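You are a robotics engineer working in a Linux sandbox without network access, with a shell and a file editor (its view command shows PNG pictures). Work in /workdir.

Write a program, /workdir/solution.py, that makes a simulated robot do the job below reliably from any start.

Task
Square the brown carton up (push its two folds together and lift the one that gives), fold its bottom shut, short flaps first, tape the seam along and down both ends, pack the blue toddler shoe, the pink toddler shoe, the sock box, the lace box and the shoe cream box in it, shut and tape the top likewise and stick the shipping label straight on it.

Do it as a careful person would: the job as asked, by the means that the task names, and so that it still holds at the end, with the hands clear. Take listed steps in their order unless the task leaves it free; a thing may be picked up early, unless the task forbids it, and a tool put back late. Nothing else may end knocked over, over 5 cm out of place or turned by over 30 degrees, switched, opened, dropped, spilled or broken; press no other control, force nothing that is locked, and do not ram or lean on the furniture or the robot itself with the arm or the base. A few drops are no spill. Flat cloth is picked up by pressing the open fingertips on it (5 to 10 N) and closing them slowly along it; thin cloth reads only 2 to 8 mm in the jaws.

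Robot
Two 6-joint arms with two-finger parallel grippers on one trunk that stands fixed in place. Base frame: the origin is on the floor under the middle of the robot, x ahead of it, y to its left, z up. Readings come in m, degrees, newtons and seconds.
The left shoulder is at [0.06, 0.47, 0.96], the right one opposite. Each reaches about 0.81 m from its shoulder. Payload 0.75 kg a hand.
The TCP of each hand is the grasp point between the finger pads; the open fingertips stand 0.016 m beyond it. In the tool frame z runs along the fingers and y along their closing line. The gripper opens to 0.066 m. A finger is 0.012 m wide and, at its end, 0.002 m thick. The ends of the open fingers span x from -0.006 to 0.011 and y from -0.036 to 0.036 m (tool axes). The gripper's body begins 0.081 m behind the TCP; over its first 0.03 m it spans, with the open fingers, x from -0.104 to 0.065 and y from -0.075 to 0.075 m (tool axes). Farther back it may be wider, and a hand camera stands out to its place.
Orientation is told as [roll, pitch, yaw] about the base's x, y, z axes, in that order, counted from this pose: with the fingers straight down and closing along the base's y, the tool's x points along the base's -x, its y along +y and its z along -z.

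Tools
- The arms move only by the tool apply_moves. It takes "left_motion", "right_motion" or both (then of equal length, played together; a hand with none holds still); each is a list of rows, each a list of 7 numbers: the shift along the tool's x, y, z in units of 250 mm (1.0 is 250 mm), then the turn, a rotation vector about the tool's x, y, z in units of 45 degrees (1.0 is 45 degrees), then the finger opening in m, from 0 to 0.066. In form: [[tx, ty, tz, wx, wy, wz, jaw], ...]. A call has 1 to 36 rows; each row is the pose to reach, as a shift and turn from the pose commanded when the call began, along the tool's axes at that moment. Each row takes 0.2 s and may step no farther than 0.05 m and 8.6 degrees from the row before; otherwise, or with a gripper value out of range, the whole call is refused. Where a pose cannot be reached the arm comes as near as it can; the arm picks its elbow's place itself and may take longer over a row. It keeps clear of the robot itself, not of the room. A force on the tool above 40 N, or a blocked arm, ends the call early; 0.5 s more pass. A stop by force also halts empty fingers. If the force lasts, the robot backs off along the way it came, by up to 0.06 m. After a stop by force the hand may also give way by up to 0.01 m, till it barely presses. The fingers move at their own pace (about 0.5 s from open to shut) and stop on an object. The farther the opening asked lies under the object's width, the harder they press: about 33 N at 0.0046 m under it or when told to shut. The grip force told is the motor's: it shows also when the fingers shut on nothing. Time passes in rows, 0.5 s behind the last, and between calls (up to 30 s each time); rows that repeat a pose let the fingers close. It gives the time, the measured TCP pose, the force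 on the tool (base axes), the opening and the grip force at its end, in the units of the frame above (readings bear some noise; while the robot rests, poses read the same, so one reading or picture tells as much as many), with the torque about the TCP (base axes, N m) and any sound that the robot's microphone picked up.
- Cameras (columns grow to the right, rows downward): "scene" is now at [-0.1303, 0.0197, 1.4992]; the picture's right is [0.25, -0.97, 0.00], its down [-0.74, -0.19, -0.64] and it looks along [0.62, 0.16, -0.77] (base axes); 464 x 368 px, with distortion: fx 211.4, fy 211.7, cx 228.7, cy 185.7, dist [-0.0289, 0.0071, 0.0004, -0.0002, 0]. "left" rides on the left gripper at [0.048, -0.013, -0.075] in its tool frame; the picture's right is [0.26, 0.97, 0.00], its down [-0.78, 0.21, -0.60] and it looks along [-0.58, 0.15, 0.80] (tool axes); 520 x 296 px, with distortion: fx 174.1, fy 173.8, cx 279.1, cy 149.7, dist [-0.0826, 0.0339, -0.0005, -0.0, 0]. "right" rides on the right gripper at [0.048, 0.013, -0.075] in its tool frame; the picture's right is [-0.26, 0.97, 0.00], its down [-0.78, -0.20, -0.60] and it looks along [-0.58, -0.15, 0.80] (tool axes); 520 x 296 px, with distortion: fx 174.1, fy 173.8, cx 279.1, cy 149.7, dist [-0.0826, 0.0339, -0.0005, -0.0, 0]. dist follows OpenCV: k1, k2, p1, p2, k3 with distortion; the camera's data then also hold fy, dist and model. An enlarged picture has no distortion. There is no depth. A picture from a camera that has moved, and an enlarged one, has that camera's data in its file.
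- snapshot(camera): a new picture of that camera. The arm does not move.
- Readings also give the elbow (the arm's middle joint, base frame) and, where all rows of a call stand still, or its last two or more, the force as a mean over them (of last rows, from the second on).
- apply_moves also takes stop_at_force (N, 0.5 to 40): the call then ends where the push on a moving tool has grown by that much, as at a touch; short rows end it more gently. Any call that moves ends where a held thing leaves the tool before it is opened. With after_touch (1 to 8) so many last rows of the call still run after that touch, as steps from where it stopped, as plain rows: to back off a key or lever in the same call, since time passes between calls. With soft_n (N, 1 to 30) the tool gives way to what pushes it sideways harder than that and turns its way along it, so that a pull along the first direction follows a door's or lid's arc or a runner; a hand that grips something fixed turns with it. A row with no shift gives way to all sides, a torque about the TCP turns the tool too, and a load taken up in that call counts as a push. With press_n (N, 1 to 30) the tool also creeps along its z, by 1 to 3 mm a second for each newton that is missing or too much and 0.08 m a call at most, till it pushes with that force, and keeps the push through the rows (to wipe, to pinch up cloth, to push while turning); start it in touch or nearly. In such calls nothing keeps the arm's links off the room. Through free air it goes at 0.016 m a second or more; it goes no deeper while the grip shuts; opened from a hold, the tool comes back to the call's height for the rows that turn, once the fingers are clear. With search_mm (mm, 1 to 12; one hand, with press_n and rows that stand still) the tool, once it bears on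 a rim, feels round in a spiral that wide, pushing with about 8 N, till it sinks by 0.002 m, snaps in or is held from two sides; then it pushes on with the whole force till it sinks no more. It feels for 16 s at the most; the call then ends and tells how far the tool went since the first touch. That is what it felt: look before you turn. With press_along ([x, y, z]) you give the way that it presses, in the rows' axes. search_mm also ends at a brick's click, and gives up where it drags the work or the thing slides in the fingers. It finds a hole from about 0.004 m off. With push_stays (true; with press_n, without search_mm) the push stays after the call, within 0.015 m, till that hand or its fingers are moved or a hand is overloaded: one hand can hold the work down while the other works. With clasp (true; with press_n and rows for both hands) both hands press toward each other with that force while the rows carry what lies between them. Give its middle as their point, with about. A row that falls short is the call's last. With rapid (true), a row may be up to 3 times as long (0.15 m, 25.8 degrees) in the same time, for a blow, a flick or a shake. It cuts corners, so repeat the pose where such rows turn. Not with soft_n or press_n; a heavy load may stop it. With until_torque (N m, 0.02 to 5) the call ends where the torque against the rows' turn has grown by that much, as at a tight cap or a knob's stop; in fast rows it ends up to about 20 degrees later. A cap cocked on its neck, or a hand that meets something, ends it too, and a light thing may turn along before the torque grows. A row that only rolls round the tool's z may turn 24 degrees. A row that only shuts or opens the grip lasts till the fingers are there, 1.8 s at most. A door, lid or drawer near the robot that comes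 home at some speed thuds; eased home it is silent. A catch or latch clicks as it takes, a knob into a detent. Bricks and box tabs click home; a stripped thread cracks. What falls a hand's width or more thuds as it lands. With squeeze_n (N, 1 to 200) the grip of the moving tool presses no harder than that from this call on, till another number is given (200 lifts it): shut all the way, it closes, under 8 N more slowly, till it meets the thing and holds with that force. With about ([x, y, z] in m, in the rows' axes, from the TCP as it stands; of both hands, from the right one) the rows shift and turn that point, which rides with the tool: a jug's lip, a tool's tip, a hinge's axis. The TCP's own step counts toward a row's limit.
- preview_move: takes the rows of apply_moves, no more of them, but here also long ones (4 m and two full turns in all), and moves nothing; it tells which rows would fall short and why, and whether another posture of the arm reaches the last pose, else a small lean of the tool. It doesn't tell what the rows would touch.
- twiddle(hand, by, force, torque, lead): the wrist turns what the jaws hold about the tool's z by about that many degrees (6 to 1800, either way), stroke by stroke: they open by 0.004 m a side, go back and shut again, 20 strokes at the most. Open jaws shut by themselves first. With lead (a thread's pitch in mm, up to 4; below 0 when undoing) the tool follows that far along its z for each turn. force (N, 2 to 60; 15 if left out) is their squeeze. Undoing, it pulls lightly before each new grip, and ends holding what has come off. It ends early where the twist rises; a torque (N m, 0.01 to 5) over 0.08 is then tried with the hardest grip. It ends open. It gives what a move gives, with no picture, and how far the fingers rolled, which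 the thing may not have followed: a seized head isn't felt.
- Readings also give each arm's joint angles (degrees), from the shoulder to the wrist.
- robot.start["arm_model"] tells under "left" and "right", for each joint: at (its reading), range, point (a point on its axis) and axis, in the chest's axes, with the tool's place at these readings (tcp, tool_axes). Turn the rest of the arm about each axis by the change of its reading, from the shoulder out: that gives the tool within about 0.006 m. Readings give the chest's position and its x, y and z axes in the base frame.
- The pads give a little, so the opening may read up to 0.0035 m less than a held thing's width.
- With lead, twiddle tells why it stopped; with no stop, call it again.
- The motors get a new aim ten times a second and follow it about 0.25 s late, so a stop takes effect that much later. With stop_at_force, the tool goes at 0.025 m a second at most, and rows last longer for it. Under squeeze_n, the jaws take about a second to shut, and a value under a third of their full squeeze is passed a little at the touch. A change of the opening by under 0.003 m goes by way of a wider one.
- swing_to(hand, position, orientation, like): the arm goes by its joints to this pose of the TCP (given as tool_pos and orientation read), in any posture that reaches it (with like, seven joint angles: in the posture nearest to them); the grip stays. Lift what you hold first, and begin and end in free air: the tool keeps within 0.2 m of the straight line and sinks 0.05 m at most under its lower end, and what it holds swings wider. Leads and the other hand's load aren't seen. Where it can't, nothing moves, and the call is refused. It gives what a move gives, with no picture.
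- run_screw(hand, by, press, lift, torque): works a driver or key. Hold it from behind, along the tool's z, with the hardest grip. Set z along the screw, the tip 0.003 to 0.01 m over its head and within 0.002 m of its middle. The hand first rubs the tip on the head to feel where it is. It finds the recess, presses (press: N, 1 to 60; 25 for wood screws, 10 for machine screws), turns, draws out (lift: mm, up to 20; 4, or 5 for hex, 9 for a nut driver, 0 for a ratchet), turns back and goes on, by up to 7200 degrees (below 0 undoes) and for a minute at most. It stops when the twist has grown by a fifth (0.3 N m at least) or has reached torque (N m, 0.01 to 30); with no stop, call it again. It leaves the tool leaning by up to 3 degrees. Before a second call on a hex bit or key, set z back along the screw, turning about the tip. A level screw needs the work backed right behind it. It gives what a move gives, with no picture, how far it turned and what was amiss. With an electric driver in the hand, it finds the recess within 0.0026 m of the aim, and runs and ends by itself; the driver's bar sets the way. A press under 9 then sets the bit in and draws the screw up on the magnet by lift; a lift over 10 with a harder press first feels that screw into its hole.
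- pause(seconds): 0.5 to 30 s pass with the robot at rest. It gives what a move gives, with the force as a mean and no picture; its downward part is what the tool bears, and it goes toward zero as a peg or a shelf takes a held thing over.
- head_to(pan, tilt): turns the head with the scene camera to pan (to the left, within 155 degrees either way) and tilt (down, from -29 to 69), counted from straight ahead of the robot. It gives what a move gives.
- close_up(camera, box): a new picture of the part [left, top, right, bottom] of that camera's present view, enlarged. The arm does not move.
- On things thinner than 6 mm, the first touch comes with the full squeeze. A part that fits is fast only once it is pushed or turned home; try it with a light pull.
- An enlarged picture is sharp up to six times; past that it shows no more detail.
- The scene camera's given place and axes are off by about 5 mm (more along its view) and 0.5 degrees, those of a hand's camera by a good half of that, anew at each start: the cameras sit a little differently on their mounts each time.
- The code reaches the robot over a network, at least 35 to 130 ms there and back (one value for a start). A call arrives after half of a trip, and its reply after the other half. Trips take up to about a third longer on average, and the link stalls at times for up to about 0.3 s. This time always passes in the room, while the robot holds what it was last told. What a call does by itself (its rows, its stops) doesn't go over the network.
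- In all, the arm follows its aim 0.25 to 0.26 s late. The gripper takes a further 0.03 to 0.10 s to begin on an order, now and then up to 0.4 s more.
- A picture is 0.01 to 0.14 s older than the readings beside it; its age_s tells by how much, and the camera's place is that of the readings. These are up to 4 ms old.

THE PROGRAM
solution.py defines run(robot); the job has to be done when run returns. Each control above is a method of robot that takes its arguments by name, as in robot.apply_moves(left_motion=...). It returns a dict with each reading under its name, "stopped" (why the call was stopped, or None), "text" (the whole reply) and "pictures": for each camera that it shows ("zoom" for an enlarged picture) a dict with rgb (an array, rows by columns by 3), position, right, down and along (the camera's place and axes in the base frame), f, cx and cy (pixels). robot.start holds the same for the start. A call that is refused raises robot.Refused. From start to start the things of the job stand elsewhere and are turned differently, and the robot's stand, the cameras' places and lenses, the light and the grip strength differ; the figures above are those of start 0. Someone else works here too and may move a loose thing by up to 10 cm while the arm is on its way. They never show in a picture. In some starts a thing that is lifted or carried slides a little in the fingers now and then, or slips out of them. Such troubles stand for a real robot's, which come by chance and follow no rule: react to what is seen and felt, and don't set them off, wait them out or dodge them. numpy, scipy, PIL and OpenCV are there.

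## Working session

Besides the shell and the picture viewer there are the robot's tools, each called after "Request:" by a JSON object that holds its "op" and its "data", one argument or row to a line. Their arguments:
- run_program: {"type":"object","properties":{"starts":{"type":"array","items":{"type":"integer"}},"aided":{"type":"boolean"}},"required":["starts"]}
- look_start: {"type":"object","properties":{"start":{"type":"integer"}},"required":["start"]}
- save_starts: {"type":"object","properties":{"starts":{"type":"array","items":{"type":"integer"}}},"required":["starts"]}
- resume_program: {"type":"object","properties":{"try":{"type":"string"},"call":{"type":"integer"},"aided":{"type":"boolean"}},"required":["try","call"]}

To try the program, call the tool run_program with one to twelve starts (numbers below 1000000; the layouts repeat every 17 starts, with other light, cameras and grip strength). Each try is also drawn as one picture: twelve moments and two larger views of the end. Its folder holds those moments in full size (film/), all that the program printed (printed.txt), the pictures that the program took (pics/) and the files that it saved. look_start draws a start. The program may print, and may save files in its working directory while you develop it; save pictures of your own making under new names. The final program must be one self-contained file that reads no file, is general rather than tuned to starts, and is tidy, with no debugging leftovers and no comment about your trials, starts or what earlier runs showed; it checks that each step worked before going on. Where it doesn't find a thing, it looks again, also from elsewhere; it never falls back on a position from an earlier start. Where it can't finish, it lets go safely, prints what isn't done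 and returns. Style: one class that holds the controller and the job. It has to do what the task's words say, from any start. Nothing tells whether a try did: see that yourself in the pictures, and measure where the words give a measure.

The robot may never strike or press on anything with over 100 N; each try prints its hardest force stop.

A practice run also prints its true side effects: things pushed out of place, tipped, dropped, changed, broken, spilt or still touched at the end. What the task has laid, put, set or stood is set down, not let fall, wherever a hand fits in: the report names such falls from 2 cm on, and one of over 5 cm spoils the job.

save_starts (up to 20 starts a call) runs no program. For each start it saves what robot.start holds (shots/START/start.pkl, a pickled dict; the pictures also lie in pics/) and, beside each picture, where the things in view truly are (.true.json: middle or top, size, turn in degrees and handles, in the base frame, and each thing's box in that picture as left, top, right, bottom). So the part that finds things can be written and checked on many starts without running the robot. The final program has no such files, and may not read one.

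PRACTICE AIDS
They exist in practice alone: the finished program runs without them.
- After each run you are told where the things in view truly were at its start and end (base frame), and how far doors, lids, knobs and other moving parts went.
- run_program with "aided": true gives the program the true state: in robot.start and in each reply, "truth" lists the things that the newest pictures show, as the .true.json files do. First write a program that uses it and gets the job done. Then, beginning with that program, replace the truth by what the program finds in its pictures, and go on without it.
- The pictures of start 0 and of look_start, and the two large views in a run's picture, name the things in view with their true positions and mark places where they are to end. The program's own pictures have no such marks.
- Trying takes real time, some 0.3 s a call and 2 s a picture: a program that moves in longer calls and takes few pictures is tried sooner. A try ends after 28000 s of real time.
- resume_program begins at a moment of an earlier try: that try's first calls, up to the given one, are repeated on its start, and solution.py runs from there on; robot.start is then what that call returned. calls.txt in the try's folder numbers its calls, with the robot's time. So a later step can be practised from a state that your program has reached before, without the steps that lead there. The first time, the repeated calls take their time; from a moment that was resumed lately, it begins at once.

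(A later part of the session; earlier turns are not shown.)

```bash
cd /workdir && sed -n 1,520p base.py
```

```text
import re
from collections import namedtuple
from contextlib import suppress
from itertools import product

import cv2
import numpy as np
from scipy.optimize import least_squares, minimize
from scipy.spatial.transform import Rotation as Rot

X, Y, Z = np.eye(3)
DOWN = np.diag([-1.0, 1.0, -1.0])
HANDS = ("left", "right")
SIDE = {"left": 1, "right": -1}
LIMITS = np.array([[-175, 175], [-104, 70], [2, 178], [-175, 175], [-105, 126], [-175, 175.0]])
STIFFNESS = np.array([72, 300, 250, 70, 110, 20.0])
FRICTION = np.array([0.27, 0.52, 0.52, 0.22, 0.15, 0.38])
SAG = np.array([0, 2.2, 1.8, 5.7, 4.8, 0])
FINGERTIP = np.array([0.0025, 0, 0.016])
TABLE = 0.74
DECK = 0.183, 0.835  # front edge and height of the robot's own deck
SHOULDER = {hand: np.array([0.06, 0.47 * g, 0.96]) for hand, g in SIDE.items()}
# Points on the open hand in tool axes: fingers, rail, hand camera, the housing opposite and the wrist.
HAND = np.array([[x, s * y, z] for s in (1, -1) for x, y, z in (
    (-6, 35, 16), (11, 35, 16), (-13, 42, -6), (15, 42, -6), (-20, 49, -28), (19, 49, -28), (-26, 56, -50), (22, 56, -50),
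    (30, 75, -72), (0, 75, -72), (-30, 75, -72), (30, 25, -72), (-30, 25, -72), (60, 22, -64), (60, 22, -85),
    (-105, 22, -90), (35, 30, -150), (35, 30, -200))]) / 1000

# Where a hand is to be, how wide its jaws are, and the force with which it pushes there.
Pose = namedtuple("Pose", "p axes jaw push twist", defaults=(None, 0 * X, 0 * X))
# A thing's reference point and axes.
Place = namedtuple("Place", "p axes")
# A picture with its camera's place, axes, focal length and centre, and the kind of each pixel.
View = namedtuple("View", "rgb p axes f centre kinds", defaults=(None,))


def vec(*a):
    return np.array(a, float)


def unit(v):
    return np.asarray(v, float) / np.linalg.norm(v)


def turn(axis, degrees):
    return cv2.Rodrigues(unit(axis) * np.radians(degrees))[0]


def angle_between(a, b):
    return np.degrees(np.arccos(np.clip(((a * b).sum() - 1) / 2, -1, 1)))


def cs(degrees):
    return np.cos(np.radians(degrees)), np.sin(np.radians(degrees))


def frame(along, closing):
    """Tool axes with the fingers along one direction, closing as nearly as can be along another."""
    z = unit(along)
    y = unit(closing - z * (closing @ z))
    return np.column_stack([np.cross(y, z), y, z])


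def aimed(heading, pitch):
    """Tool axes with the fingers pointing to a heading and down by a pitch, closing level."""
    return turn(Z, heading) @ turn(Y, pitch - 90) @ DOWN


def tip(point, axes, jaw=None, push=0 * X):
    """The tool pose that puts the fingertips' middle at a point."""
    return Pose(point - 0.016 * axes[:, 2], axes, jaw, push)


def within(place, *point):
    return place.p + place.axes @ point


def forward(hand, q):
    """Tool place, tool axes and each joint's (point, axis) at these joint angles."""
    g = SIDE[hand]
    p, axes, joints = SHOULDER[hand], np.eye(3), []
    links = (0 * X, vec(0.06, 0, 0.3), 0.2 * X, 0.1 * X, 0.1 * X, 0.1 * X)
    for a, axis, link in zip(q - vec(0, 0, 90, 0, 0, 0), (-g * Z, Y, Y, -g * X, Y, -g * X), links):
        joints.append((p, axes @ axis))
        axes = axes @ turn(axis, a)
        p = p + axes @ link
    return p, axes @ turn(Y, -90) @ DOWN, joints


def inverse(hand, p, axes):
    """The two wrist postures that reach a tool pose; none if it is too far."""
    g = SIDE[hand]
    w = p - 0.2 * axes[:, 2] - SHOULDER[hand]
    d = np.linalg.norm(w)
    if not 0.05 < d < 0.604:
        return []
    waist = np.degrees(np.arctan2(w[1], w[0]))
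    upper = np.degrees(np.arccos(w[2] / d) - np.arccos((0.0036 + d * d) / (0.6119 * d)))
    fore = upper + 90 - np.degrees(np.arccos((0.1836 - d * d) / 0.18356))
    wrist = (turn(Z, waist) @ turn(Y, fore)).T @ axes @ DOWN @ turn(Y, 90)
    pitch = np.degrees(np.arccos(np.clip(wrist[0, 0], -1, 1)))
    return [vec(-g * waist, upper - 11.31, fore + 101.31 - upper,
                -g * np.degrees(np.arctan2(s * wrist[1, 0], -s * wrist[2, 0])), s * pitch,
                -g * np.degrees(np.arctan2(s * wrist[0, 1], s * wrist[0, 2]))) for s in (1, -1)]


def margin(q):
    return min((q - LIMITS[:, 0]).min(), (LIMITS[:, 1] - q).min())


def nearest(hand, p, axes, q):
    """The posture for a tool pose that follows on from q, or None."""
    return min(inverse(hand, p, axes), key=lambda s: np.abs(s - q).sum(), default=None)


def eased(hand, pose, pivot=0.016 * Z):
    """The pose, leaned toward the shoulder about a point of the tool as far as its reach asks for."""
    shoulder, point = SHOULDER[hand], pose.p + pose.axes @ pivot
    for _ in range(60):
        wrist = pose.p - 0.2 * pose.axes[:, 2]
        if np.linalg.norm(wrist - shoulder) < 0.595 and inverse(hand, pose.p, pose.axes)[0][1] < 64:
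            break
        axes = turn(np.cross(wrist - point, shoulder - point), 0.5) @ pose.axes
        pose = pose._replace(p=point - axes @ pivot, axes=axes)
    return pose


def reaching(hand, pose, bend=0):
    """The least twisted posture for a pose, with the wrist bent down (1) or up (-1) if asked; or None."""
    postures = [q for q in inverse(hand, pose.p, pose.axes) if margin(q) > 3 and q[4] * bend >= 0]
    return min(postures, key=lambda q: abs(q[3]) + 0.3 * abs(q[5]), default=None)


def lowest(hand, q):
    p, axes, _ = forward(hand, q)
    return p[2] + (HAND @ axes[2]).min()


def arched(hand, start, end):
    """Nine postures from start to end, with the shoulder raised where the hand would sag."""
    way = np.linspace(start, end, 9)
    for q, height in zip(way[1:-1], np.linspace(lowest(hand, start), lowest(hand, end), 9)[1:]):
        while lowest(hand, q) < height and q[1] > -90:
            q[1] -= 1
    return way


def rows_needed(hand, start, end):
    """How many rows an even turn of the joints from one posture to another takes."""
    pieces = 1 + int(np.abs(end - start).max() / 15)
    tools = [forward(hand, q) for q in np.linspace(start, end, pieces + 1)]
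    return int(np.ceil(pieces * max(max(1, np.linalg.norm(b[0] - a[0]) / 0.032, angle_between(a[1], b[1]) / 6.1)
                                    for a, b in zip(tools, tools[1:]))))


def between(a, b, t):
    """The pose a share t of the straight way from a to b."""
    return Pose(a.p + t * (b.p - a.p), a.axes @ (Rot.from_matrix(a.axes.T @ b.axes) ** t).as_matrix(),
                a.jaw if b.jaw is None else b.jaw, a.push + t * (b.push - a.push), a.twist + t * (b.twist - a.twist))


def lag(hand, q, sense, pose):
    """How far the soft joints, rubbing in this sense, stay behind their orders under this pose's push."""
    p, axes, joints = forward(hand, q)
    lever = vec(*[np.cross(p - 0.12 * axes[:, 2] - point, axis)[2] for point, axis in joints])
    torque = vec(*[axis @ (np.cross(p - point, pose.push) + pose.twist) for point, axis in joints])
    return sense * FRICTION - SAG * lever + np.degrees(torque / STIFFNESS)


def as_view(picture):
    axes = Rot.from_matrix(np.column_stack([picture[k] for k in ("right", "down", "along")])).as_matrix()
    return View(picture["rgb"], vec(*picture["position"]), axes, picture["f"], vec(picture["cx"], picture["cy"]))


def project(view, points):
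    local = (points - view.p) @ view.axes
    return view.centre + view.f * local[..., :2] / local[..., 2:]


def at_height(view, pixels, z):
    """Where the rays through these pixels reach a height."""
    rays = np.insert((pixels - view.centre) / view.f, 2, 1, axis=-1) @ view.axes.T
    return view.p + rays * (z - view.p[2]) / rays[..., 2:]


def remounted(view, error):
    """The view of a camera that sits off by this shift (mm) and turn (degrees)."""
    return view._replace(p=view.p + view.axes @ error[:3] / 1000,
                         axes=view.axes @ Rot.from_rotvec(error[3:], degrees=True).as_matrix())


def opened(mask, size):
    """A mask without the parts that are thinner than size."""
    return cv2.morphologyEx(mask.astype(np.uint8), cv2.MORPH_OPEN, np.ones((size, size))) > 0


def blobs(mask):
    """The pixels of each connected part of a mask, the largest first."""
    count, labels = cv2.connectedComponents(mask.astype(np.uint8))
    order = 1 + np.argsort(-np.bincount(labels.ravel(), minlength=count)[1:])
    return [np.argwhere(labels == i)[:, ::-1] for i in order[:12]]


# Kinds of pixel: ranges of hue, saturation and brightness against the bench. Later ones go first.
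KINDS = {
    "hidden": (0, 0, 0, 0, 0, 0), "other": (0, 360, 0, 1, 0, 2), "bench": (0, 360, 0, 0.2, 0.55, 2), "white": (0, 360, 0, 0.2, 1.12, 2),
    "dark": (0, 360, 0, 1, 0, 0.55), "violet": (200, 360, 0.15, 1, 0.25, 2), "blue": (185, 215, 0.15, 0.6, 0.85, 2),
    "pink": (335, 380, 0.15, 0.5, 0.8, 2), "brown": (22, 46, 0.16, 1, 0.2, 2), "tape": (24, 42, 0.54, 1, 0.2, 2),
    "red": (350, 371, 0.48, 1, 0.3, 2), "orange": (11, 25, 0.5, 1, 0.4, 2), "yellow": (44, 68, 0.3, 1, 0.5, 2),
    "green": (110, 157, 0.3, 1, 0.25, 2)}
# A convex piece of a thing: the kinds of pixel that speak for it, those that say nothing, and its weight.
Part = namedtuple("Part", "corners fitting neutral weight", defaults=("dark", 1))


def kinds(rgb, bench):
    ceiling = min(1.15, 253 / bench.max())
    relative = cv2.GaussianBlur(np.minimum(rgb / bench, ceiling).astype(np.float32), None, 0.6)
    hue, saturation, value = cv2.split(cv2.cvtColor(relative, cv2.COLOR_RGB2HSV))
    value = np.maximum(value, (rgb / bench).mean(axis=2))
    found = np.zeros(hue.shape, np.uint8)
    for i, (h0, h1, s0, s1, v0, v1) in enumerate(KINDS.values()):
        found[((hue - h0) % 360 <= h1 - h0) & (saturation >= s0) & (saturation <= s1) & (value >= v0) & (value <= v1)] = i
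    return found


def uncovered(view, joints):
    """The pixels of a scene view that the robot's deck, forearms and the bodies of its hands leave free."""
    free = (at_height(view, np.indices(view.rgb.shape[1::-1]).T, DECK[1])[..., 0] > DECK[0]).astype(np.uint8, order="C")
    for hand, q in joints.items():
        p, axes, pivots = forward(hand, q)
        pieces = [p + block(*spans) @ axes.T for spans in (
            ([-0.035, 0.03], [-0.075, 0.075], [-0.092, -0.072]), ([-0.105, 0], [-0.022, 0.022], [-0.135, -0.09]),
            ([-0.035, 0.035], [-0.03, 0.03], [-0.22, -0.07]))]
        pieces.append(np.vstack([pivots[i][0] + block(*[[-0.025, 0.025]] * 3) for i in (2, 4)]))
        for piece in pieces:
            cv2.fillConvexPoly(free, cv2.convexHull(project(view, piece).clip(-3e4, 3e4).astype(np.int32)), 0)
    return free > 0


def sorted_out(view, bench, shown):
    """The view with the kinds of its shown pixels, judged against the bench as this very picture shows it."""
    pale = view.rgb[among("bench white")[kinds(view.rgb, bench)] & shown]
    own = np.median(pale, axis=0) if len(pale) > 20000 else bench
    return view._replace(kinds=shown * kinds(view.rgb, own * np.sqrt(bench.sum() / own.sum())))


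def among(names):
    return np.array([kind in names for kind in KINDS])


def block(xs, ys, zs):
    return np.array(list(product(xs, ys, zs)), float)


def drum(x, y, rx, ry, zs):
    return np.array([(x + rx * c, y + ry * s, z) for c, s in map(cs, range(0, 360, 20)) for z in zs])


def tally(view, parts, place):
    """For each part, drawn over the ones before it, how many pixels of each kind it covers."""
    outlines = [project(view, place.p + part.corners @ place.axes.T) for part in parts]
    every, size = np.vstack(outlines), view.kinds.shape[::-1]
    low = np.clip(every.min(axis=0), 0, np.subtract(size, 1)).astype(int)
    high = np.clip(every.max(axis=0) + 2, low + 1, size).astype(int)
    seen = view.kinds[low[1]:high[1], low[0]:high[0]]
    drawn = np.zeros(seen.shape, np.uint8)
    for i, outline in enumerate(outlines):
        cv2.fillConvexPoly(drawn, cv2.convexHull((16 * (outline - low)).clip(-1e5, 1e5).astype(np.int32)), i + 1, shift=4)
    return cv2.calcHist([drawn, seen.copy()], [0, 1], None, [len(parts), len(KINDS)], [1, len(parts) + 1, 0, len(KINDS)])


def worth(parts):
    return np.array([p.weight * (2.0 * among(p.fitting) + (among(p.neutral + " hidden") & ~among(p.fitting)) - 1) for p in parts])


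def fit(view, model, guesses, doubt=0):
    """The numbers for which model(numbers), parts and their place, fits best; a step of 1 is a small change."""
    values = worth(model(guesses[0])[0])

    def score(x):
        return (tally(view, *model(x)) * values).sum() - np.sum(doubt * x * x)

    def climb(x):
        for step in (8, 3):
            x = minimize(lambda x: -score(x), x, method="Nelder-Mead", options=dict(
                initial_simplex=x + step * np.eye(len(x) + 1, len(x)), xatol=0.2, fatol=50, maxfev=120 * len(x))).x
        return x

    return max(map(climb, sorted(guesses, key=score)[-4:]), key=score)


def likeness(view, parts, place):
    """Of the weighted pixels that the parts cover, the shares that speak for them and against them."""
    counts, values = tally(view, parts, place), worth(parts)
    whole = 1 + counts.sum(axis=1) @ [part.weight for part in parts]
    return (counts * values.clip(0)).sum() / whole, (counts * (-values).clip(0)).sum() / whole


def nudged(place, x):
    """A place shifted on the bench by x[0], x[1] millimetres and turned by x[2] half degrees."""
    return Place(place.p + vec(x[0], x[1], 0) / 1000, turn(Z, x[2] / 2) @ place.axes)


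def shoe(colour):
    sole = np.vstack([drum(-0.05, 0, 0.029, 0.02, [0]), drum(0.026, 0, 0.048, 0.029, [0.002])])
    welt, collar = sole * (0.95, 0.85, 1) + 0.023 * Z, drum(-0.046, 0, 0.028, 0.015, [0.076, 0.079])
    vamp = np.vstack([drum(-0.016, 0, 0.002, 0.007, [0.073]), drum(0.047, 0, 0.02, 0.012, [0.037])])
    return Thing(colour, [
        Part(np.vstack([drum(0, 0, 0.105, 0.05, [0]), drum(-0.04, 0, 0.055, 0.035, [0.09])]), "bench white", "brown", 0.5),
        Part(sole, "dark violet red", "brown"),
        Part(np.vstack([sole + 0.008 * Z, sole + 0.023 * Z]), "white bench", "blue", 0.5),
        Part(np.vstack([welt, vamp]), "dark violet", "white blue"),
        Part(np.vstack([welt[:18], collar]), "dark violet", "white blue pink"),
        Part(collar, colour, "white bench violet", 5),
        Part(drum(-0.046, 0, 0.019, 0.008, [0.079]), "white", "bench " + colour, 1.5)],
        [block([-0.08, 0.08], [-0.03, 0.03], [0, 0.04]), block([-0.08, 0.025], [-0.02, 0.02], [0, 0.083])])


def packet(colour, length, width, height):
    body = block([-length / 2, length / 2], [-width / 2, width / 2], [0, height])
    return Thing(colour, [Part(body, colour, "dark brown tape red other white"),
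                          Part(body[1::2] * (0.8, 0.8, 1), colour, " ".join(KINDS))], [body])


def carton(legs, rack, flaps):
    """A carton racked off square by some degrees, its upper flaps folded by these angles, its lower ones open or shut."""
    across, along = turn(Z, rack) @ X * (0.085 + 0.0035 * cs(rack)[0]), (0.1255 + 0.003 * cs(rack)[0]) * Y
    corners = [along - across, along + across, across - along, -across - along]
    pieces = [[corner - depth * Z for corner in corners for depth in (0.001, 0.196 if legs else 0.114)]]
    for a, b, angle, hinge in zip(corners, corners[1:] + corners[:1], flaps, (-0.005, -0.001) * 2):
        flap = turn(a - b, -angle) @ Z * 0.084
        pieces.append([end + hinge * Z + out for end in (a, b) for out in (0, flap)])
    return [Part(np.array(piece), "brown tape", "dark violet orange other yellow") for piece in pieces]


def drooping(slope, droop):
    """The label, held at a slope by its near end and drooping by some degrees more at its far end."""
    slopes = slope + droop * vec(0.15, 0.7, 0.95, 1)
    line = np.cumsum([-0.057 * X] + [turn(Y, a) @ X * 0.0285 for a in slopes], axis=0)
    return [LABEL[0]._replace(corners=np.array([p + y * Y for p in ends for y in (-0.038, 0.038)]))
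            for ends in zip(line, line[1:])]


def lying(fold, rack):
    """The place of a carton that lies on a long wall, bottom to the robot, from that of its left fold."""
    c, s = cs(rack)
    return Place(within(fold, -0.0573, 0.085 * s - 0.127, 0.002 + 0.0865 * c), fold.axes @ turn(Y, -90))


def gap(points, place, body):
    """How far the nearest of some points keeps off a block that stands at a place."""
    local = (points - place.p) @ place.axes
    return np.maximum(body[0] - local, local - body[-1]).max(axis=1).min()


def footprint(place, body, rim=0):
    spans = [np.linspace(body[0, i] - rim, body[-1, i] + rim, 9) for i in (0, 1)]
    return place.p + block(*spans, [0]) @ place.axes.T


# What to look for: a telling colour, the parts, the blocks that it fills, the height of its place, the width of a
# close-up, the area where it can be and how far it can be turned. A good's x runs along its length.
Thing = namedtuple("Thing", "colour parts bodies height field area turned",
                   defaults=((), TABLE, 0.3, ((0.15, -0.75), (0.68, 0.3)), 180))
GOODS = {"blue shoe": shoe("blue"), "pink shoe": shoe("pink"), "sock box": packet("orange", 0.08, 0.048, 0.032),
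         "lace box": packet("yellow", 0.07, 0.04, 0.024), "shoe cream box": packet("green", 0.06, 0.042, 0.034)}
FLAT = [Part(block([-0.139, 0.139], [-0.422, 0], [0.004, 0.011]), "brown", "dark violet other yellow")]
LABEL = [Part(block([-0.057, 0.057], [-0.038, 0.038], [0]), "white", "bench", 3)]
FEEDER = [Part(block([-0.05, 0.1], [-0.08, 0.08], [-0.075, 0]), "bench white", "brown", 0.5),
          Part(block([-0.033, 0.085], [-0.06, 0.06], [-0.075, 0]), "dark violet", "")] + LABEL
GUN = [Part(np.vstack([drum(0.141, -0.05, 0.012, 0.012, [-0.024, 0.024]), block([0.082], [0.036], [-0.024, 0.024])]),
            "tape", "dark brown violet bench", 0),
       Part(drum(0.035, 0.011, 0.054, 0.054, [-0.024, 0.024]), "tape yellow", "dark brown red orange violet other white"),
       Part(drum(0.035, 0.011, 0.037, 0.037, [0.026]), "red pink", "dark orange violet other"),
       Part(block([-0.153, -0.033], [-0.03, -0.006], [-0.016, 0.016]), "red pink", "dark orange violet")]
THINGS = {**GOODS,
          "flat carton": Thing("brown", FLAT, field=0.7, area=((0.2, -0.2), (0.65, 0.55)), turned=60),
          "tape gun": Thing("red", GUN, height=0.769, field=0.45, area=((0.15, 0.2), (0.75, 0.85))),
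          "label": Thing("white", FEEDER, height=0.815, area=((0.45, 0.1), (0.9, 0.6)), turned=70)}
# Where the carton stands while its bottom is taped, while it is packed, while its top is taped and at the end.
UPENDED = Place(vec(0.35, 0.085, 0.938), turn(Z, -44))
PACKING = Place(vec(0.355, 0.02, 0.855), turn(Z, -31))
CLOSING = Place(vec(0.367, 0.093, 0.855), turn(Z, -26))
LABELLING = Place(vec(0.365, -0.01, 0.855), turn(Z, -25))
# The tape gun's axes run to its nose, toward its roll and out of the side that lies up.
GUN_GRIP = vec(-0.05, -0.018, -0.012)
GUN_ROLLER = vec(0.141, -0.05, 0)
GUN_SLANT = turn(Y, -41) @ turn(Z, 180) @ DOWN
GUN_WEIGHT = 3.5 * Z
# The way from beside the far end of the carton round the right hand to its near end, as gun_at takes it.
GUN_ROUND = [(y, z, lean, (0, 0), -0.08, 0, 2) for y, z, lean in ((0.2, 0.05, 10), (0.08, 0.07, -15), (-0.11, 0.07, -15))]
GUN_ROUND.append((-0.115, 0.045, -12))


def intrusion(name, place, rooms):
    """How far a good at a place reaches into any of some blocks at their places."""
    points = np.vstack([footprint(place, body) + body[-1, 2] * Z for body in GOODS[name].bodies])
    return -min(gap(points, *room) for room in rooms)


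def bench_colour(view):
    u, v = project(view, block(np.arange(0.3, 0.6, 0.01), np.arange(-0.25, 0.55, 0.01), [TABLE])).astype(int).T
    colours = view.rgb[v, u] + 1.0
    return np.median(colours[colours[:, 2] >= np.percentile(colours[:, 2], 60)], axis=0)


def follow(view, parts, place):
    """The place near a known one where the parts fit best."""
    return nudged(place, fit(view, lambda x: (parts, nudged(place, x)), [np.zeros(3)]))


def search(view, thing, area):
    """The best place for a thing, tried about the pixels of its colour within an area of the bench; or None."""
    mark = [part for part in thing.parts if thing.colour in part.fitting][0].corners.mean(axis=0)
    points = at_height(view, np.argwhere(among(thing.colour)[view.kinds])[:, ::-1], thing.height + mark[2])
    points = points[((points[:, :2] > area[0]) & (points[:, :2] < area[1])).all(axis=1)]
    if len(points) < 8:
        return None
    chance, origin = np.random.default_rng(0), Place(thing.height * Z, np.eye(3))
    guesses = [np.r_[1000 * (point - turn(Z, yaw) @ mark)[:2] + chance.normal(0, 10, 2), 2 * yaw]
               for point, yaw in zip(chance.choice(points, 2500), thing.turned * chance.uniform(-1, 1, 2500))]
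    return nudged(origin, fit(view, lambda x: (thing.parts, nudged(origin, x)), guesses))


def convincing(view, parts, place, least=0.08):
    agreeing, against = likeness(view, parts, place)
    return agreeing > least and against < 0.6 * agreeing


def redness(view, box, points):
    """How much redder some points on the carton's middle plane look than the board to both sides of them."""
    tint = cv2.GaussianBlur(np.log(view.rgb + 8.0) @ (1, -0.75, -0.25), None, 2.5)
    pixels = project(view, box.p + np.array([points + x * X for x in (0, -0.052, 0.052)]) @ box.axes.T)
    middle, *sides = cv2.remap(tint, pixels.astype(np.float32), None, cv2.INTER_LINEAR)
    return middle - np.percentile(sides, 60)


def heading(place):
    return np.degrees(np.arctan2(place.axes[1, 0], place.axes[0, 0]))


def close(a, b, distance, degrees):
    """Whether two places lie within a distance, with their lengths in line within some degrees."""
    return np.linalg.norm(a.p - b.p) < distance and abs((heading(a) - heading(b) + 90) % 180 - 90) < degrees


def partway(a, b, t):
    return Place(*between(Pose(*a), Pose(*b), t)[:2])


def together(steps):
    """Each hand's way, from a list of the poses of both."""
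    return {h: [step[h] for step in steps] for h in steps[0]}


def demand(condition, complaint):
    if not condition:
        raise RuntimeError(complaint)


class Packer:
    def __init__(self, robot):
        self.robot = robot
        self.reading = robot.start
        self.offset = {h: np.zeros(6) for h in HANDS}
        self.mount = np.zeros(6)
        self.scene = as_view(robot.start["pictures"]["scene"])
        self.sent = {h: self.as_read(h) for h in HANDS}
        self.aim = {h: Pose(*self.measured(h), 0.066) for h in HANDS}
        self.sense = {h: np.zeros(6) for h in HANDS}
        self.drift = {h: np.zeros(6) for h in HANDS}
        self.astray = set(HANDS)
        self.bench = self.box = self.flaps = self.held = self.gun_spot = self.gun_home = None
        self.carrying = ()
        self.heard = ""
        self.floor = dict.fromkeys(HANDS, 0)
        self.strip_laid = False
        self.places = {}

    # ---- arms ----

    def call(self, name, **arguments):
        reply = getattr(self.robot, name)(**arguments)
        if "left_tool_pos" in reply:
            self.reading = reply
        self.heard += str(reply.get("heard", ""))
        return reply

    def as_read(self, hand):
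        axes = Rot.from_euler("xyz", self.reading[hand + "_orientation"], degrees=True).as_matrix()
        return np.array(self.reading[hand + "_tool_pos"]), axes @ DOWN

    def joints(self, hand):
        return np.delete(self.reading[hand + "_joint angles"], 2) + self.offset[hand]

    def measured(self, hand):
        return forward(hand, self.joints(hand))[:2]

    def tip_of(self, hand):
        return within(Place(*self.measured(hand)), 0, 0, 0.016)

    def width(self, hand):
        return self.reading[hand + "_gripper_width"]

    def order(self, hand, q, sense, pose):
        """The tool pose to ask for so that the joints truly come to rest at q."""
        return forward(hand, q - self.offset[hand] - self.drift[hand] + lag(hand, q, sense, pose))[:2]

    def settle(self, *hands):
        """Let hands that touch nothing come to rest, and learn how far off their aim they do."""
        self.call("pause", seconds=0.6)
        for h in hands:
            miss = self.joints(h) - self.posture(h)
            if np.abs(miss).max() < 5:
                self.drift[h] = self.drift[h] + 0.7 * miss

    def realign(self, hand):
        """Give an arm its order outright; at first and after a motion was cut short, that is only roughly known."""
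        self.drift[hand] = np.zeros(6)
        p, axes = self.order(hand, self.posture(hand), self.sense[hand], self.aim[hand])
```

```bash
cd /workdir && sed -n 520,1010p base.py
```

```text
        p, axes = self.order(hand, self.posture(hand), self.sense[hand], self.aim[hand])
        with suppress(self.robot.Refused):
            self.call("swing_to", hand=hand, position=p.tolist(), like=self.reading[hand + "_joint angles"],
                      orientation=Rot.from_matrix(axes @ DOWN).as_euler("xyz", degrees=True).tolist())
            self.sent[hand] = p, axes
            self.astray.remove(hand)

    def posture(self, hand):
        """The joint angles that the hand is aimed at."""
        q = nearest(hand, *self.aim[hand][:2], self.joints(hand))
        return self.joints(hand) if q is None else q

    def swing(self, bend=0, **poses):
        """Take hands by their joints to poses in free air."""
        poses = {h: eased(h, pose) for h, pose in poses.items()}
        ends = {h: reaching(h, pose, bend) for h, pose in poses.items()}
        demand(all(q is not None for q in ends.values()), "a place is out of the arm's reach")
        for _ in range(3):
            reason = self.play({h: [(between(self.aim[h], pose, i / 8), q)
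                                    for i, q in enumerate(arched(h, self.posture(h), ends[h]))] for h, pose in poses.items()})
            if not reason or self.reading["stopped"]:
                break
        demand(not reason, reason)
        for hand in sorted(self.astray & poses.keys()):
            self.realign(hand)
        self.settle(*poses)

    def move(self, left=None, right=None, step=0.025, spin=6.0, hold=0, **options):
        """Take one or both hands along straight lines through their poses."""
        corners = {h: w if isinstance(w, list) else [w] for h, w in zip(HANDS, (left, right)) if w is not None}
        ways = {h: [(self.aim[h], self.posture(h))] for h in corners}
        for i in range(max(map(len, corners.values()))):
            legs = {h: (ways[h][-1][0], w[min(i, len(w) - 1)]) for h, w in corners.items()}
            count = max(max(np.linalg.norm(b.p - a.p) / step, angle_between(a.axes, b.axes) / spin,
                            np.linalg.norm(b.push - a.push) / 3) for a, b in legs.values())
            for h, (a, b) in legs.items():
                for t in np.linspace(0, 1, int(count) + 2)[1:]:
                    pose = eased(h, between(a, b, t))
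                    q = nearest(h, pose.p, pose.axes, ways[h][-1][1])
                    demand(q is not None and margin(q) > 3, f"the {h} arm cannot follow its way")
                    ways[h].append((pose, q))
        reason = self.play({h: way + way[-1:] * hold for h, way in ways.items()}, **options)
        demand(not reason or "stop_at_force" in options, reason)

    def play(self, ways, **options):
        """Run through lists of (pose, joint angles) together, in rows that are short enough."""
        sense = dict(self.sense)
        orders = {h: [(way[0][0], self.order(h, way[0][1], sense[h], way[0][0]), sense[h])] for h, way in ways.items()}
        if all(np.abs(self.row(h, *orders[h][0][:2])[:6]).max() < 0.025 for h in ways):
            orders = {h: [] for h in ways}
        for i in range(1, len(next(iter(ways.values())))):
            count = max(rows_needed(h, way[i - 1][1], way[i][1]) for h, way in ways.items())
            for h, way in ways.items():
                (a, qa), (b, qb) = way[i - 1:i + 1]
                for t in np.arange(1, count + 1) / count:
                    pose, sense[h] = between(a, b, t), np.clip(sense[h] + (qb - qa) / count / 0.15, -1, 1)
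                    orders[h].append((pose, self.order(h, qa + t * (qb - qa), sense[h], pose), sense[h]))
        return self.send(orders, **options)

    def row(self, hand, pose, order):
        p, axes = self.sent[hand]
        turned = Rot.from_matrix(axes.T @ order[1]).as_rotvec(degrees=True)
        return np.r_[axes.T @ (order[0] - p) / 0.25, turned / 45, pose.jaw].tolist()

    def send(self, orders, **options):
        """Give the arms their orders, passing over slight shortfalls; tell why the motion was cut short, if it was."""
        while any(orders.values()):
            rows = {h + "_motion": [self.row(h, *o[:2]) for o in orders[h][:36]] for h in orders}
            reply = self.call("apply_moves", **rows, **options)
            if reply["stopped"]:
                for h in HANDS:
                    self.aim[h], self.sent[h] = Pose(*self.measured(h), self.aim[h].jaw), self.as_read(h)
                self.astray.update(HANDS)
                return reply["stopped"]
            short = {key.split()[0]: text for key, text in reply.items() if "out of reach" in key}
            done = min((int(re.search(r"\d+", text)[0]) for text in short.values()), default=36)
            for h in orders:
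                (self.aim[h], self.sent[h], self.sense[h]), orders[h] = orders[h][:done][-1], orders[h][done:]
            for h in short:
                self.astray.add(h)
                self.sent[h] = self.order(h, self.joints(h), self.sense[h], self.aim[h])
                self.aim[h] = Pose(*self.measured(h), *self.aim[h][2:])
            for h, text in short.items():
                step = self.row(h, *orders[h][0][:2]) if orders[h] else np.zeros(6)
                if not re.search(r"short by 0\.00", text) or np.linalg.norm(step[:3]) > 0.19 or np.linalg.norm(step[3:6]) > 0.185:
                    return f"the {h} hand falls short in {text}"
        return None

    def grip(self, hand, jaw, **options):
        self.move(**{hand: self.aim[hand]._replace(jaw=jaw)}, **options)

    def shifted(self, hand, shift, **changes):
        return self.aim[hand]._replace(p=self.aim[hand].p + shift, **changes)

    def park(self, *hands):
        """Raise the hands out of the camera's view of the bench."""
        self.swing(**{h: Pose(vec(0.32, 0.4 * SIDE[h], 1.24), aimed(-15 * SIDE[h], 50)) for h in hands})

    # ---- camera ----

    def look(self, point, width, camera="scene"):
        """A close-up of a field that wide around a point, by the scene camera or that on a hand."""
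        def placed(picture):
            view = as_view(picture)
            if camera == "scene":
                return remounted(view, self.mount)
            (read, read_axes), (p, axes) = self.as_read(camera), self.measured(camera)
            return view._replace(p=p + axes @ read_axes.T @ (view.p - read), axes=axes @ read_axes.T @ view.axes)

        whole = self.scene if camera == "scene" else placed(self.call("snapshot", camera=camera)["pictures"][camera])
        size = vec(*whole.rgb.shape[1::-1])
        half = size / 2 * min(1, width * whole.f / ((point - whole.p) @ whole.axes[:, 2]) / (1.26 * size[1]))
        middle = np.clip(project(whole, point), half, size - half)
        box = np.r_[middle - half, middle + half].round().astype(int).tolist()
        view = placed(self.call("close_up", camera=camera, box=box)["pictures"]["zoom"])
        if self.bench is None:
            return view
        if camera == "scene":
            return sorted_out(view, self.bench, uncovered(view, {h: self.joints(h) for h in HANDS}))
        paleness = view.rgb.min(axis=2)
        return sorted_out(view, np.median(view.rgb[paleness >= np.percentile(paleness, 65)], axis=0) + 1, True)

    def fingertip(self, hand):
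        """A close-up of the shut fingers and the pixel of their tip."""
        p, axes = self.measured(hand)
        view = self.look(p, 0.22)
        root, end = project(view, p + vec(0 * X, FINGERTIP * Z) @ axes.T)
        grey = cv2.medianBlur(view.rgb.max(axis=2), 3)
        near = cv2.circle(np.zeros_like(grey), end.astype(int), 90, 1, -1) > 0
        finger = blobs(opened(near & (grey <= np.percentile(grey[near], [2, 75]).mean()), 5))[0]
        reach = finger @ unit(end - root)
        last = reach > reach.max() - 12
        return view, finger[last].mean(axis=0) + (reach.max() - reach[last].mean()) * unit(end - root)

    def show_fingertips(self, hand, room):
        """Show the shut fingers to the camera over plain parts of the bench, in many postures."""
        grey = cv2.GaussianBlur(np.log(room.rgb.max(axis=2) + 5.0), None, 0.8)
        plain = (np.hypot(*np.gradient(grey)) < 0.07) & (grey > np.percentile(grey, 90) - 0.45)
        clearance = cv2.distanceTransform(plain.astype(np.uint8), cv2.DIST_L2, 3)
        chance, g, sightings = np.random.default_rng(0), SIDE[hand], []
        low, high = vec(0.25, -0.2, 0.88, -30, 20, -50), vec(0.55, 0.42, 1.12, 150, 105, 50)
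        for draw in low + (high - low) * chance.beta(0.5, 0.5, (20000, 6)):
            p, axes = draw[:3] * (1, g, 1), aimed(-g * draw[3], draw[4]) @ turn(Z, draw[5])
            u, v = project(room, p + axes @ FINGERTIP).astype(int)
            ground = at_height(room, vec(u, v), TABLE)
            if ground[0] > 0.66 or abs(ground[1]) > 0.6 or clearance[v, u] < 8 or unit(p - room.p) @ axes[:, 2] > 0.7:
                continue
            q = reaching(hand, Pose(p, axes))
            if q is None or lowest(hand, q) < 0.86 or abs(q[4]) < 15 or g * (p - 0.2 * axes[:, 2])[1] > 0.48:
                continue
            try:
                self.swing(**{hand: Pose(p, axes, 0)})
                sightings.append((hand, self.joints(hand), *self.fingertip(hand)))
            except IndexError:
                continue
            if len(sightings) == 24:
                break
        self.park(hand)
        return sightings

    def calibrate(self):
        """Find how the camera is mounted and how far each joint's reading is off."""
        self.park(*HANDS)
        self.call("head_to", pan=3, tilt=50)
        self.scene = as_view(self.call("snapshot", camera="scene")["pictures"]["scene"])
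        room = self.look(vec(0.4, 0, TABLE), 9)
        sightings = [s for hand in HANDS for s in self.show_fingertips(hand, room)]

        def unpack(x):
            return x[:6], {"left": np.r_[x[6:11], 0], "right": np.r_[x[11:16], 0]}, FINGERTIP + x[16:] / 1000

        def misses(x):
            mount, offset, fingertip = unpack(x)
            errors = [x / np.r_[5, 5, 8, [0.5] * 3, [1.5, 1, 1, 3, 3] * 2, [2] * 3]]
            for hand, q, view, pixel in sightings:
                p, axes, _ = forward(hand, q + offset[hand])
                seen = project(remounted(view, mount), p + axes @ fingertip)
                errors.append((seen - pixel) * 1000 * np.linalg.norm(p - view.p) / view.f)
            return np.concatenate(errors)

        rough = least_squares(misses, np.zeros(19), loss="soft_l1")
        self.mount, self.offset, _ = unpack(least_squares(misses, rough.x, loss="cauchy", f_scale=2).x)
        self.scene, self.bench = remounted(self.scene, self.mount), bench_colour(room)
        self.aim = {h: Pose(*self.measured(h), self.aim[h].jaw) for h in HANDS}

    # ---- finding ----

    def outlooks(self, name):
        """Ways to look for a thing: where it was last, at its part of the bench, and from the hands above that."""
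        (near, right), (far, left) = THINGS[name].area
        idle = [h for h in HANDS if not self.aim[h].push.any()]
        if name in self.places:
            yield self.places[name].p, THINGS[name].field + 0.2, "scene"
            self.park(*idle)
        for width in (0.8, 0.5):
            for y in np.linspace(right + width / 3, left - width / 3, int(2 * (left - right) / width) + 1):
                yield vec((near + far) / 2, y, TABLE), width, "scene"
        for y in np.clip(np.linspace(right, left, 5)[[2, 1, 3]], -0.5, 0.45):
            hand = HANDS[int(y < 0)]
            if hand in idle:
                self.swing(**{hand: Pose(vec(0.3, y, 1.06), aimed(0, 110), 0.066)})
                yield vec(0.3, y, TABLE), 9, hand
                self.park(hand)

    def find(self, name):
        thing = THINGS[name]
        for point, width, camera in self.outlooks(name):
            place = search(self.look(point, width, camera), thing, thing.area)
            if place:
                middle = within(place, *thing.parts[-1].corners.mean(axis=0)) if thing.field > 0.5 else place.p
                view = self.look(middle, thing.field, camera)
                place = search(view, thing, middle[:2] + thing.field * vec([-0.3], [0.3]))
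                if place and convincing(view, thing.parts, place, 0.08 if name.endswith("box") else 0.28):
                    if camera in HANDS:
                        self.park(camera)
                    self.places[name] = place
                    return place
        raise RuntimeError(f"the {name} is nowhere to be seen")

    def find_tube(self):
        """The left fold of the lying carton, and by how much it is racked."""
        last = self.places["flat carton"]
        view = self.look(within(last, 0, -0.17, 0.06), 0.75)

        def model(x):
            return carton(True, x[3], [0] * 4), lying(nudged(last, x), x[3])

        x = fit(view, model, [vec(0, y, 0, rack) for y in (-50, 0, 50) for rack in (-85, -60, -40, -10)])
        demand(convincing(view, *model(x)), "the carton is not where it was laid")
        self.places["flat carton"] = nudged(last, x)
        return nudged(last, x), x[3]

    def find_box(self, *foldings):
        """Look where the standing carton has got to; its upper flaps should be folded in about one of these ways."""
        last, legs = self.box, self.box.p[2] > 0.9
        view = self.look(last.p - 0.04 * Z, 0.6)

        def attempt(folded):
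            def model(x):
                return carton(legs, (-2 if legs else 2) + x[3] / 2, 2 * x[4:] + folded), nudged(last, x)

            guesses = [np.r_[shift, np.zeros(5)] for shift in block(*[[-50, 0, 50]] * 3)]
            x = fit(view, model, guesses, np.r_[0, 0, 0, 1 + np.mean(folded), np.ones(4)])
            return *model(x), 2 * x[4:] + folded

        parts, place, flaps = max(map(attempt, foldings), key=lambda a: (tally(view, *a[:2]) * worth(a[0])).sum())
        agreeing, against = likeness(view, parts, place)
        demand(agreeing > 0.4 and against < 0.15, "the carton does not stand as it should")
        self.box, self.flaps = place, flaps
        return place

    def approach(self, hand, name, go_to):
        """Bring a hand up to a thing by go_to(place), again if it has been moved meanwhile; tell where it lies."""
        unmoved = False
        for _ in range(4):
            last, thing = self.places[name], THINGS[name]
            go_to(last)
            self.settle(hand)
            view = self.look(last.p, thing.field, hand)
            place = follow(view, thing.parts, last)
            self.note_glance(name, view, place)
            if convincing(view, thing.parts, place, 0.25) and close(place, last, 0.015, 9):
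                return partway(last, place, 0.5)
            if unmoved:
                return last
            self.move(**{hand: self.shifted(hand, 0.1 * Z)})
            self.park(hand)
            unmoved = close(self.find(name), last, 0.01, 6)
        raise RuntimeError(f"the {name} does not stay in place")

    # ---- goods ----

    def clearance(self, points, name, booked=()):
        """How far points keep off the deck, off all goods on the bench but one and off places booked for them."""
        return min([np.maximum(points[:, 0] - DECK[0], points[:, 2] - DECK[1]).min() - 0.012] +
                   [gap(points, place, body) for other, place in (*self.places.items(), *booked) if other != name
                    for body in THINGS[other].bodies])

    def holding(self, name, place, hold, up=0, jaw=None):
        """The right hand's pose on a good, for a hold of (heading, pitch, roll) in the good's axes."""
        point = vec(-0.02, 0, 0.018) if name.endswith("shoe") else vec(-0.008 * cs(hold[0])[0], 0, 0.008)
        point[2] += up + 0.025 * abs(cs(hold[2])[1])
        return tip(within(place, *point), place.axes @ turn(X, hold[2]) @ aimed(*hold[:2]), jaw)

    def awkwardness(self, name, place, hold):
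        """How far a hold is from the one that suits packing, with a surcharge for a tight fit; inf out of reach."""
        pose = self.holding(name, place, hold)
        low, high = (reaching("right", self.holding(name, place, hold, up)) for up in (0, 0.14))
        if low is None or high is None or np.abs(low - high).max() > 60 or min(margin(low), margin(high), low[4]) < 9:
            return np.inf
        tight = max(0, 0.008 - self.clearance(pose.p + HAND @ pose.axes.T, name))
        return abs(hold[1] - (92 if name.endswith("shoe") else 70)) + 1.3 * abs(hold[2]) + 2500 * tight

    def best_hold(self, name, place):
        holds = product((0, 180), range(50, 125, 10), range(-30, 31, 10))
        cost, hold = min((self.awkwardness(name, place, h) + name.endswith("shoe") * h[0] / 7, h) for h in holds)
        demand(cost < np.inf, f"the {name} is out of reach")
        return cost, hold

    def pick(self, name):
        def go_to(place):
            hold = self.best_hold(name, place)[1]
            self.swing(right=self.holding(name, place, hold, 0.14, 0.066))
            self.move(right=self.holding(name, place, hold, 0.085))

        place = self.approach("right", name, go_to)
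        hold = self.best_hold(name, self.places[name])[1]
        self.move(right=self.holding(name, place, hold), step=0.012)
        self.grip("right", 0)
        demand(0.015 < self.width("right") < 0.064, f"the {name} is not in the fingers")
        self.carrying = ("right",)
        self.move(right=self.holding(name, place, hold, 0.13), step=0.015)
        demand(self.width("right") > 0.015, f"the {name} has slipped from the fingers")
        return hold

    def work_room(self):
        """The blocks of bench that the carton and the hands need before the goods are packed."""
        flats = [partway(self.places["flat carton"], self.opening_place(), t) for t in (0, 0.5, 1)]
        needs = block([-0.15, 0.15], [-0.44, 0.3], [-1, 1]), block([-0.09, 0.09], [-0.55, 0], [-1, 1])
        return [*product(flats, needs), (self.racking_place(), block([-0.16, 0.16], [-0.29, 0.3], [-1, 1])),
                (PACKING, block([-0.11, 0.11], [-0.15, 0.15], [-1, 1])),
                (PACKING, block([-0.05, 0.05], [-0.25, 0], [-0.06, 1]))]

    def free_place(self, name, booked):
        """A bare place on the bench, out of the way, where a good can be set down and taken again."""
        hold = self.best_hold(name, self.places[name])[1]
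        view, body, rooms = self.look(vec(0.42, -0.3, TABLE), 0.9), GOODS[name].bodies[0], self.work_room()
        bare = among("bench white")[view.kinds].astype(np.uint8)
        for other in GOODS.keys() & self.places.keys():
            outline = np.vstack([footprint(self.places[other], b, 0.012) + z * Z for b in GOODS[other].bodies for z in b[:2, 2]])
            cv2.fillConvexPoly(bare, cv2.convexHull(project(view, outline).astype(np.int32)), 1)
        bare, choices = np.pad(~opened(bare == 0, 7), (0, 1)), []
        for x, y, yaw in np.random.default_rng(0).uniform((0.26, -0.55, -180), (0.62, 0, 180), (9000, 3)):
            place = Place(vec(x, y, TABLE), turn(Z, yaw))
            rim = footprint(place, body, 0.015)
            u, v = np.clip(project(view, rim), -1, view.kinds.shape[::-1]).astype(int).T
            if bare[v, u].all() and rim[:, 0].max() < 0.64 and intrusion(name, place, rooms) < -0.012:
                room = min(0.05, self.clearance(footprint(place, body) + 0.01 * Z, name, booked))
                if room > 0.01:
                    again = (hold[0] * name.endswith("box"), 90 if name.endswith("shoe") else 70, 0)
                    cost = self.awkwardness(name, place, (*hold[:2], 0)) + self.awkwardness(name, place, again)
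                    choices.append((cost + 0.6 / room - 60 * np.linalg.norm(place.p - PACKING.p), place))
        cost, place = min(choices, key=lambda choice: choice[0], default=(np.inf, None))
        demand(cost < np.inf, f"there is no room for the {name}")
        return place

    def put_aside(self, name, waiting=()):
        """Set a good out of the way, leaving room for the larger ones that are still waiting for that."""
        booked = []
        for other in waiting:
            booked.append((other, self.free_place(other, booked)))
        goal = self.free_place(name, booked)
        hold = (*self.pick(name)[:2], 0)
        self.swing(right=self.holding(name, goal, hold, 0.13))
        self.move(right=self.holding(name, goal, hold, 0.002), step=0.012)
        self.grip("right", 0.066)
        self.carrying = ()
        self.move(right=self.holding(name, goal, hold, 0.13))
        self.places[name] = goal
        self.park("right")

    def make_room(self):
        self.gun_spot = self.gun_spot or self.find("tape gun")
        for _ in range(9):
            self.find("flat carton")
            crowding = [name for name in GOODS if intrusion(name, self.find(name), self.work_room()) > 0]
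            if not crowding:
                return
            first = min(crowding, key=lambda name: self.best_hold(name, self.places[name])[0] - 30 * name.endswith("shoe"))
            self.put_aside(first, crowding[:crowding.index(first)])
        raise RuntimeError("the goods are still in the way")

    def pack(self, name, roll):
        """Lay a shoe heel first at the near end, or a box at the far end, with the hand rolled toward one side."""
        if name not in self.places:
            return
        for other in list(GOODS)[list(GOODS).index(name):]:
            self.find(other)
        is_shoe = name.endswith("shoe")
        cost, hold = self.best_hold(name, self.places[name])
        if cost > 25 or is_shoe and hold[0]:
            self.put_aside(name)
            self.find(name)
        hold = self.pick(name)
        self.swing(right=tip(vec(0.38, -0.28, 1.0), aimed(30, 85)))
        box = self.find_box(0)
        y, pitch = (-0.066, np.clip(hold[1], 88, 100)) if is_shoe else (0.072, 67)

        def inside(roll, up, inward=0, aside=0):
            axes, (c, s) = turn(Y, -roll) @ aimed(90, pitch), np.abs(cs(roll))
            z = up - 0.107 + (0.018 * c + 0.027 * s if is_shoe else 0.008 * c + 0.024 * s)
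            return tip(within(box, 0.098 * axes[0, 2] + np.sign(roll) * aside, y - np.sign(y) * inward, z), box.axes @ axes)

        self.move(right=inside(roll, 0.215, 0.026))
        self.settle("right")
        del self.places[name]
        for aside in (0, 0.006, -0.006):
            self.move(right=inside(roll, 0.057, 0.009, aside), step=0.014)
            self.move(right=inside(roll, 0, 0, aside), step=0.005)
            self.note(f"in {self.measured('right')[0][2] - self.aim['right'].p[2]:.3f}")
            if self.measured("right")[0][2] - self.aim["right"].p[2] < 0.015:
                break
        if abs(roll) < 10:
            self.move(right=inside(-6, 0.002), step=0.005)
        self.grip("right", min(0.066, self.width("right") + 0.012))
        self.carrying = ()
        self.move(right=inside(roll, 0.215, 0.026), step=0.015)
        self.park("right")
        self.note_goods()

    # ---- carton ----
    # A standing carton's place is the middle of its shut top; y runs along the seam, away from the right arm.

    def racking_place(self):
        """Where the left fold is to lie while the carton is squared, clear of the tape gun."""
        return Place(vec(0.39, np.clip(self.gun_spot.p[1] - 0.26, 0.1, 0.22), TABLE), np.eye(3))

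    def opening_place(self):
        """The nearest place of the flat carton at which the soft arms can push its folds together hard enough."""
        def give(hand, pose):
            q = reaching(hand, pose)
            return np.inf if q is None else np.linalg.norm(forward(hand, q + lag(hand, q, 0, pose))[0] - pose.p)

        fold = self.places["flat carton"]
        best = Place(vec(0.335, within(fold, 0, -0.1, 0)[1] + 0.1, TABLE), np.eye(3))
        places = (partway(fold, best, t) for t in np.linspace(0, 1, 21))
        return next((p for p in places if max(give(*hold) for hold in self.on_folds(p, 0, 30).items()) < 0.054
                     and abs(heading(p)) < 6), best)

    def on_folds(self, fold, angle, force=0, out=0, up=0, down=0):
        """The fingertips on both folds, with the short walls raised by an angle; past square the left fold is lifted.

        The hands are pitched so that a fingertip that rests on the bench meets the very middle of its fold."""
        (c, s), tilt, pitch = cs(angle), turn(X, max(0, angle - 93) / 2), min(74, 128 - angle)
        left = tilt @ (0, 0.262 + out, self.floor["left"] + 0.011 * cs(pitch)[0])
        right = tilt @ (0, -0.163 * c - out, self.floor["right"] + 0.0065 + 0.162 * s)
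        edge = vec(np.clip(0.31 - within(fold, 0, -0.42, 0)[0], 0, 0.035), -0.258, up)
        return {"left": tip(within(fold, *edge + left), fold.axes @ tilt @ aimed(-90, pitch), 0.044,
                            force * fold.axes @ (0, -0.9, -0.15) - down * Z),
                "right": tip(within(fold, *edge + right), fold.axes @ aimed(90, min(60, 40 + angle / 3)), 0.044,
                             force * fold.axes @ unit(left - right + 0.02 * max(0, 1 - angle / 30) * Z) - down * Z)}

    def move_folds(self, *way, step=0.006, hold=0):
        self.move(**together([self.on_folds(*w) for w in way]), step=step, hold=hold)

    def take_folds(self):
        """Feel for the bench on both sides of the flat carton, and slide the fingertips along it up to the folds."""
        last, self.floor = self.places["flat carton"], dict.fromkeys(HANDS, 0)
        self.move_folds((last, 0, 0, 0.014, 0.03), step=0.025)
        self.settle(*HANDS)
        fold = self.places["flat carton"] = follow(self.look(within(last, 0, -0.21, 0), 0.7), FLAT, last)
        demand(close(fold, last, 0.03, 10), "the carton has been moved")
        self.move_folds((fold, 0, 0, 0.014, 0.025), (fold, 0, 0, 0.014, -0.003, 4), hold=2)
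        self.floor = {h: self.measured(h)[0][2] - pose.p[2] for h, pose in self.on_folds(fold, 0).items()}
        self.note(f"floor {np.round(list(self.floor.values()), 4)} seen {np.round(fold.p - last.p, 3)}")
        self.move_folds((fold, 0, 0, 0.014, 0, 3), (fold, 0, 3, 0, 0, 3), (fold, 0, 13, 0, 0, 3))
        self.note("taken")
        return fold

    def open_folds(self):
        """Push the folds of the flat carton together and lift the right one until the short walls are half up."""
        lay, goal = self.take_folds(), self.opening_place()
        self.move_folds(*[(partway(lay, goal, t), 0, 9, 0, 0.002) for t in np.linspace(0, 1, 5)], (goal, 0, 0, 0.014, 0.002), step=0.01)
        self.places["flat carton"] = goal
        fold = self.take_folds()
        self.move_folds((fold, 0, 22, 0, 0, 2), (fold, 2, 28), (fold, 9, 30))
        self.note("pushed")
        self.move_folds(*[(fold, *w) for w in ((17, 29), (25, 24), (33, 17), (42, 9))])
        self.note("opened")
        slack = (self.measured("left")[0] - self.aim["left"].p - self.measured("right")[0] + self.aim["right"].p) @ fold.axes[:, 1]
        if slack > 0.012:
            self.move_folds((fold, 20, 9), (fold, 0, 7, 0, 0.003))
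        demand(abs(slack) <= 0.012, "the folds do not give")

    def square_up(self):
        """Open the carton and go well past square, since the board springs back."""
        self.park(*HANDS)
        goal, angle = self.racking_place(), 0
        with suppress(RuntimeError):
            angle = 90 + self.find_tube()[1]
        if angle < 12:
            self.make_room()
            self.swing(**self.on_folds(self.places["flat carton"], 0, 0, 0.014, 0.12))
            self.open_folds()
            angle = 42
        else:
            fold = self.places["flat carton"]
            self.swing(**self.on_folds(fold, angle, 0, 0.014, 0.12))
            self.move_folds((fold, angle, 0, 0.014), (fold, angle), (fold, angle, 9), (fold, max(angle, 42), 9))
            angle = max(angle, 42)
        self.move_folds(*[(partway(self.places["flat carton"], goal, t), angle, 7, 0, 0.001) for t in (0.25, 0.5, 0.75, 1)], step=0.012)
```

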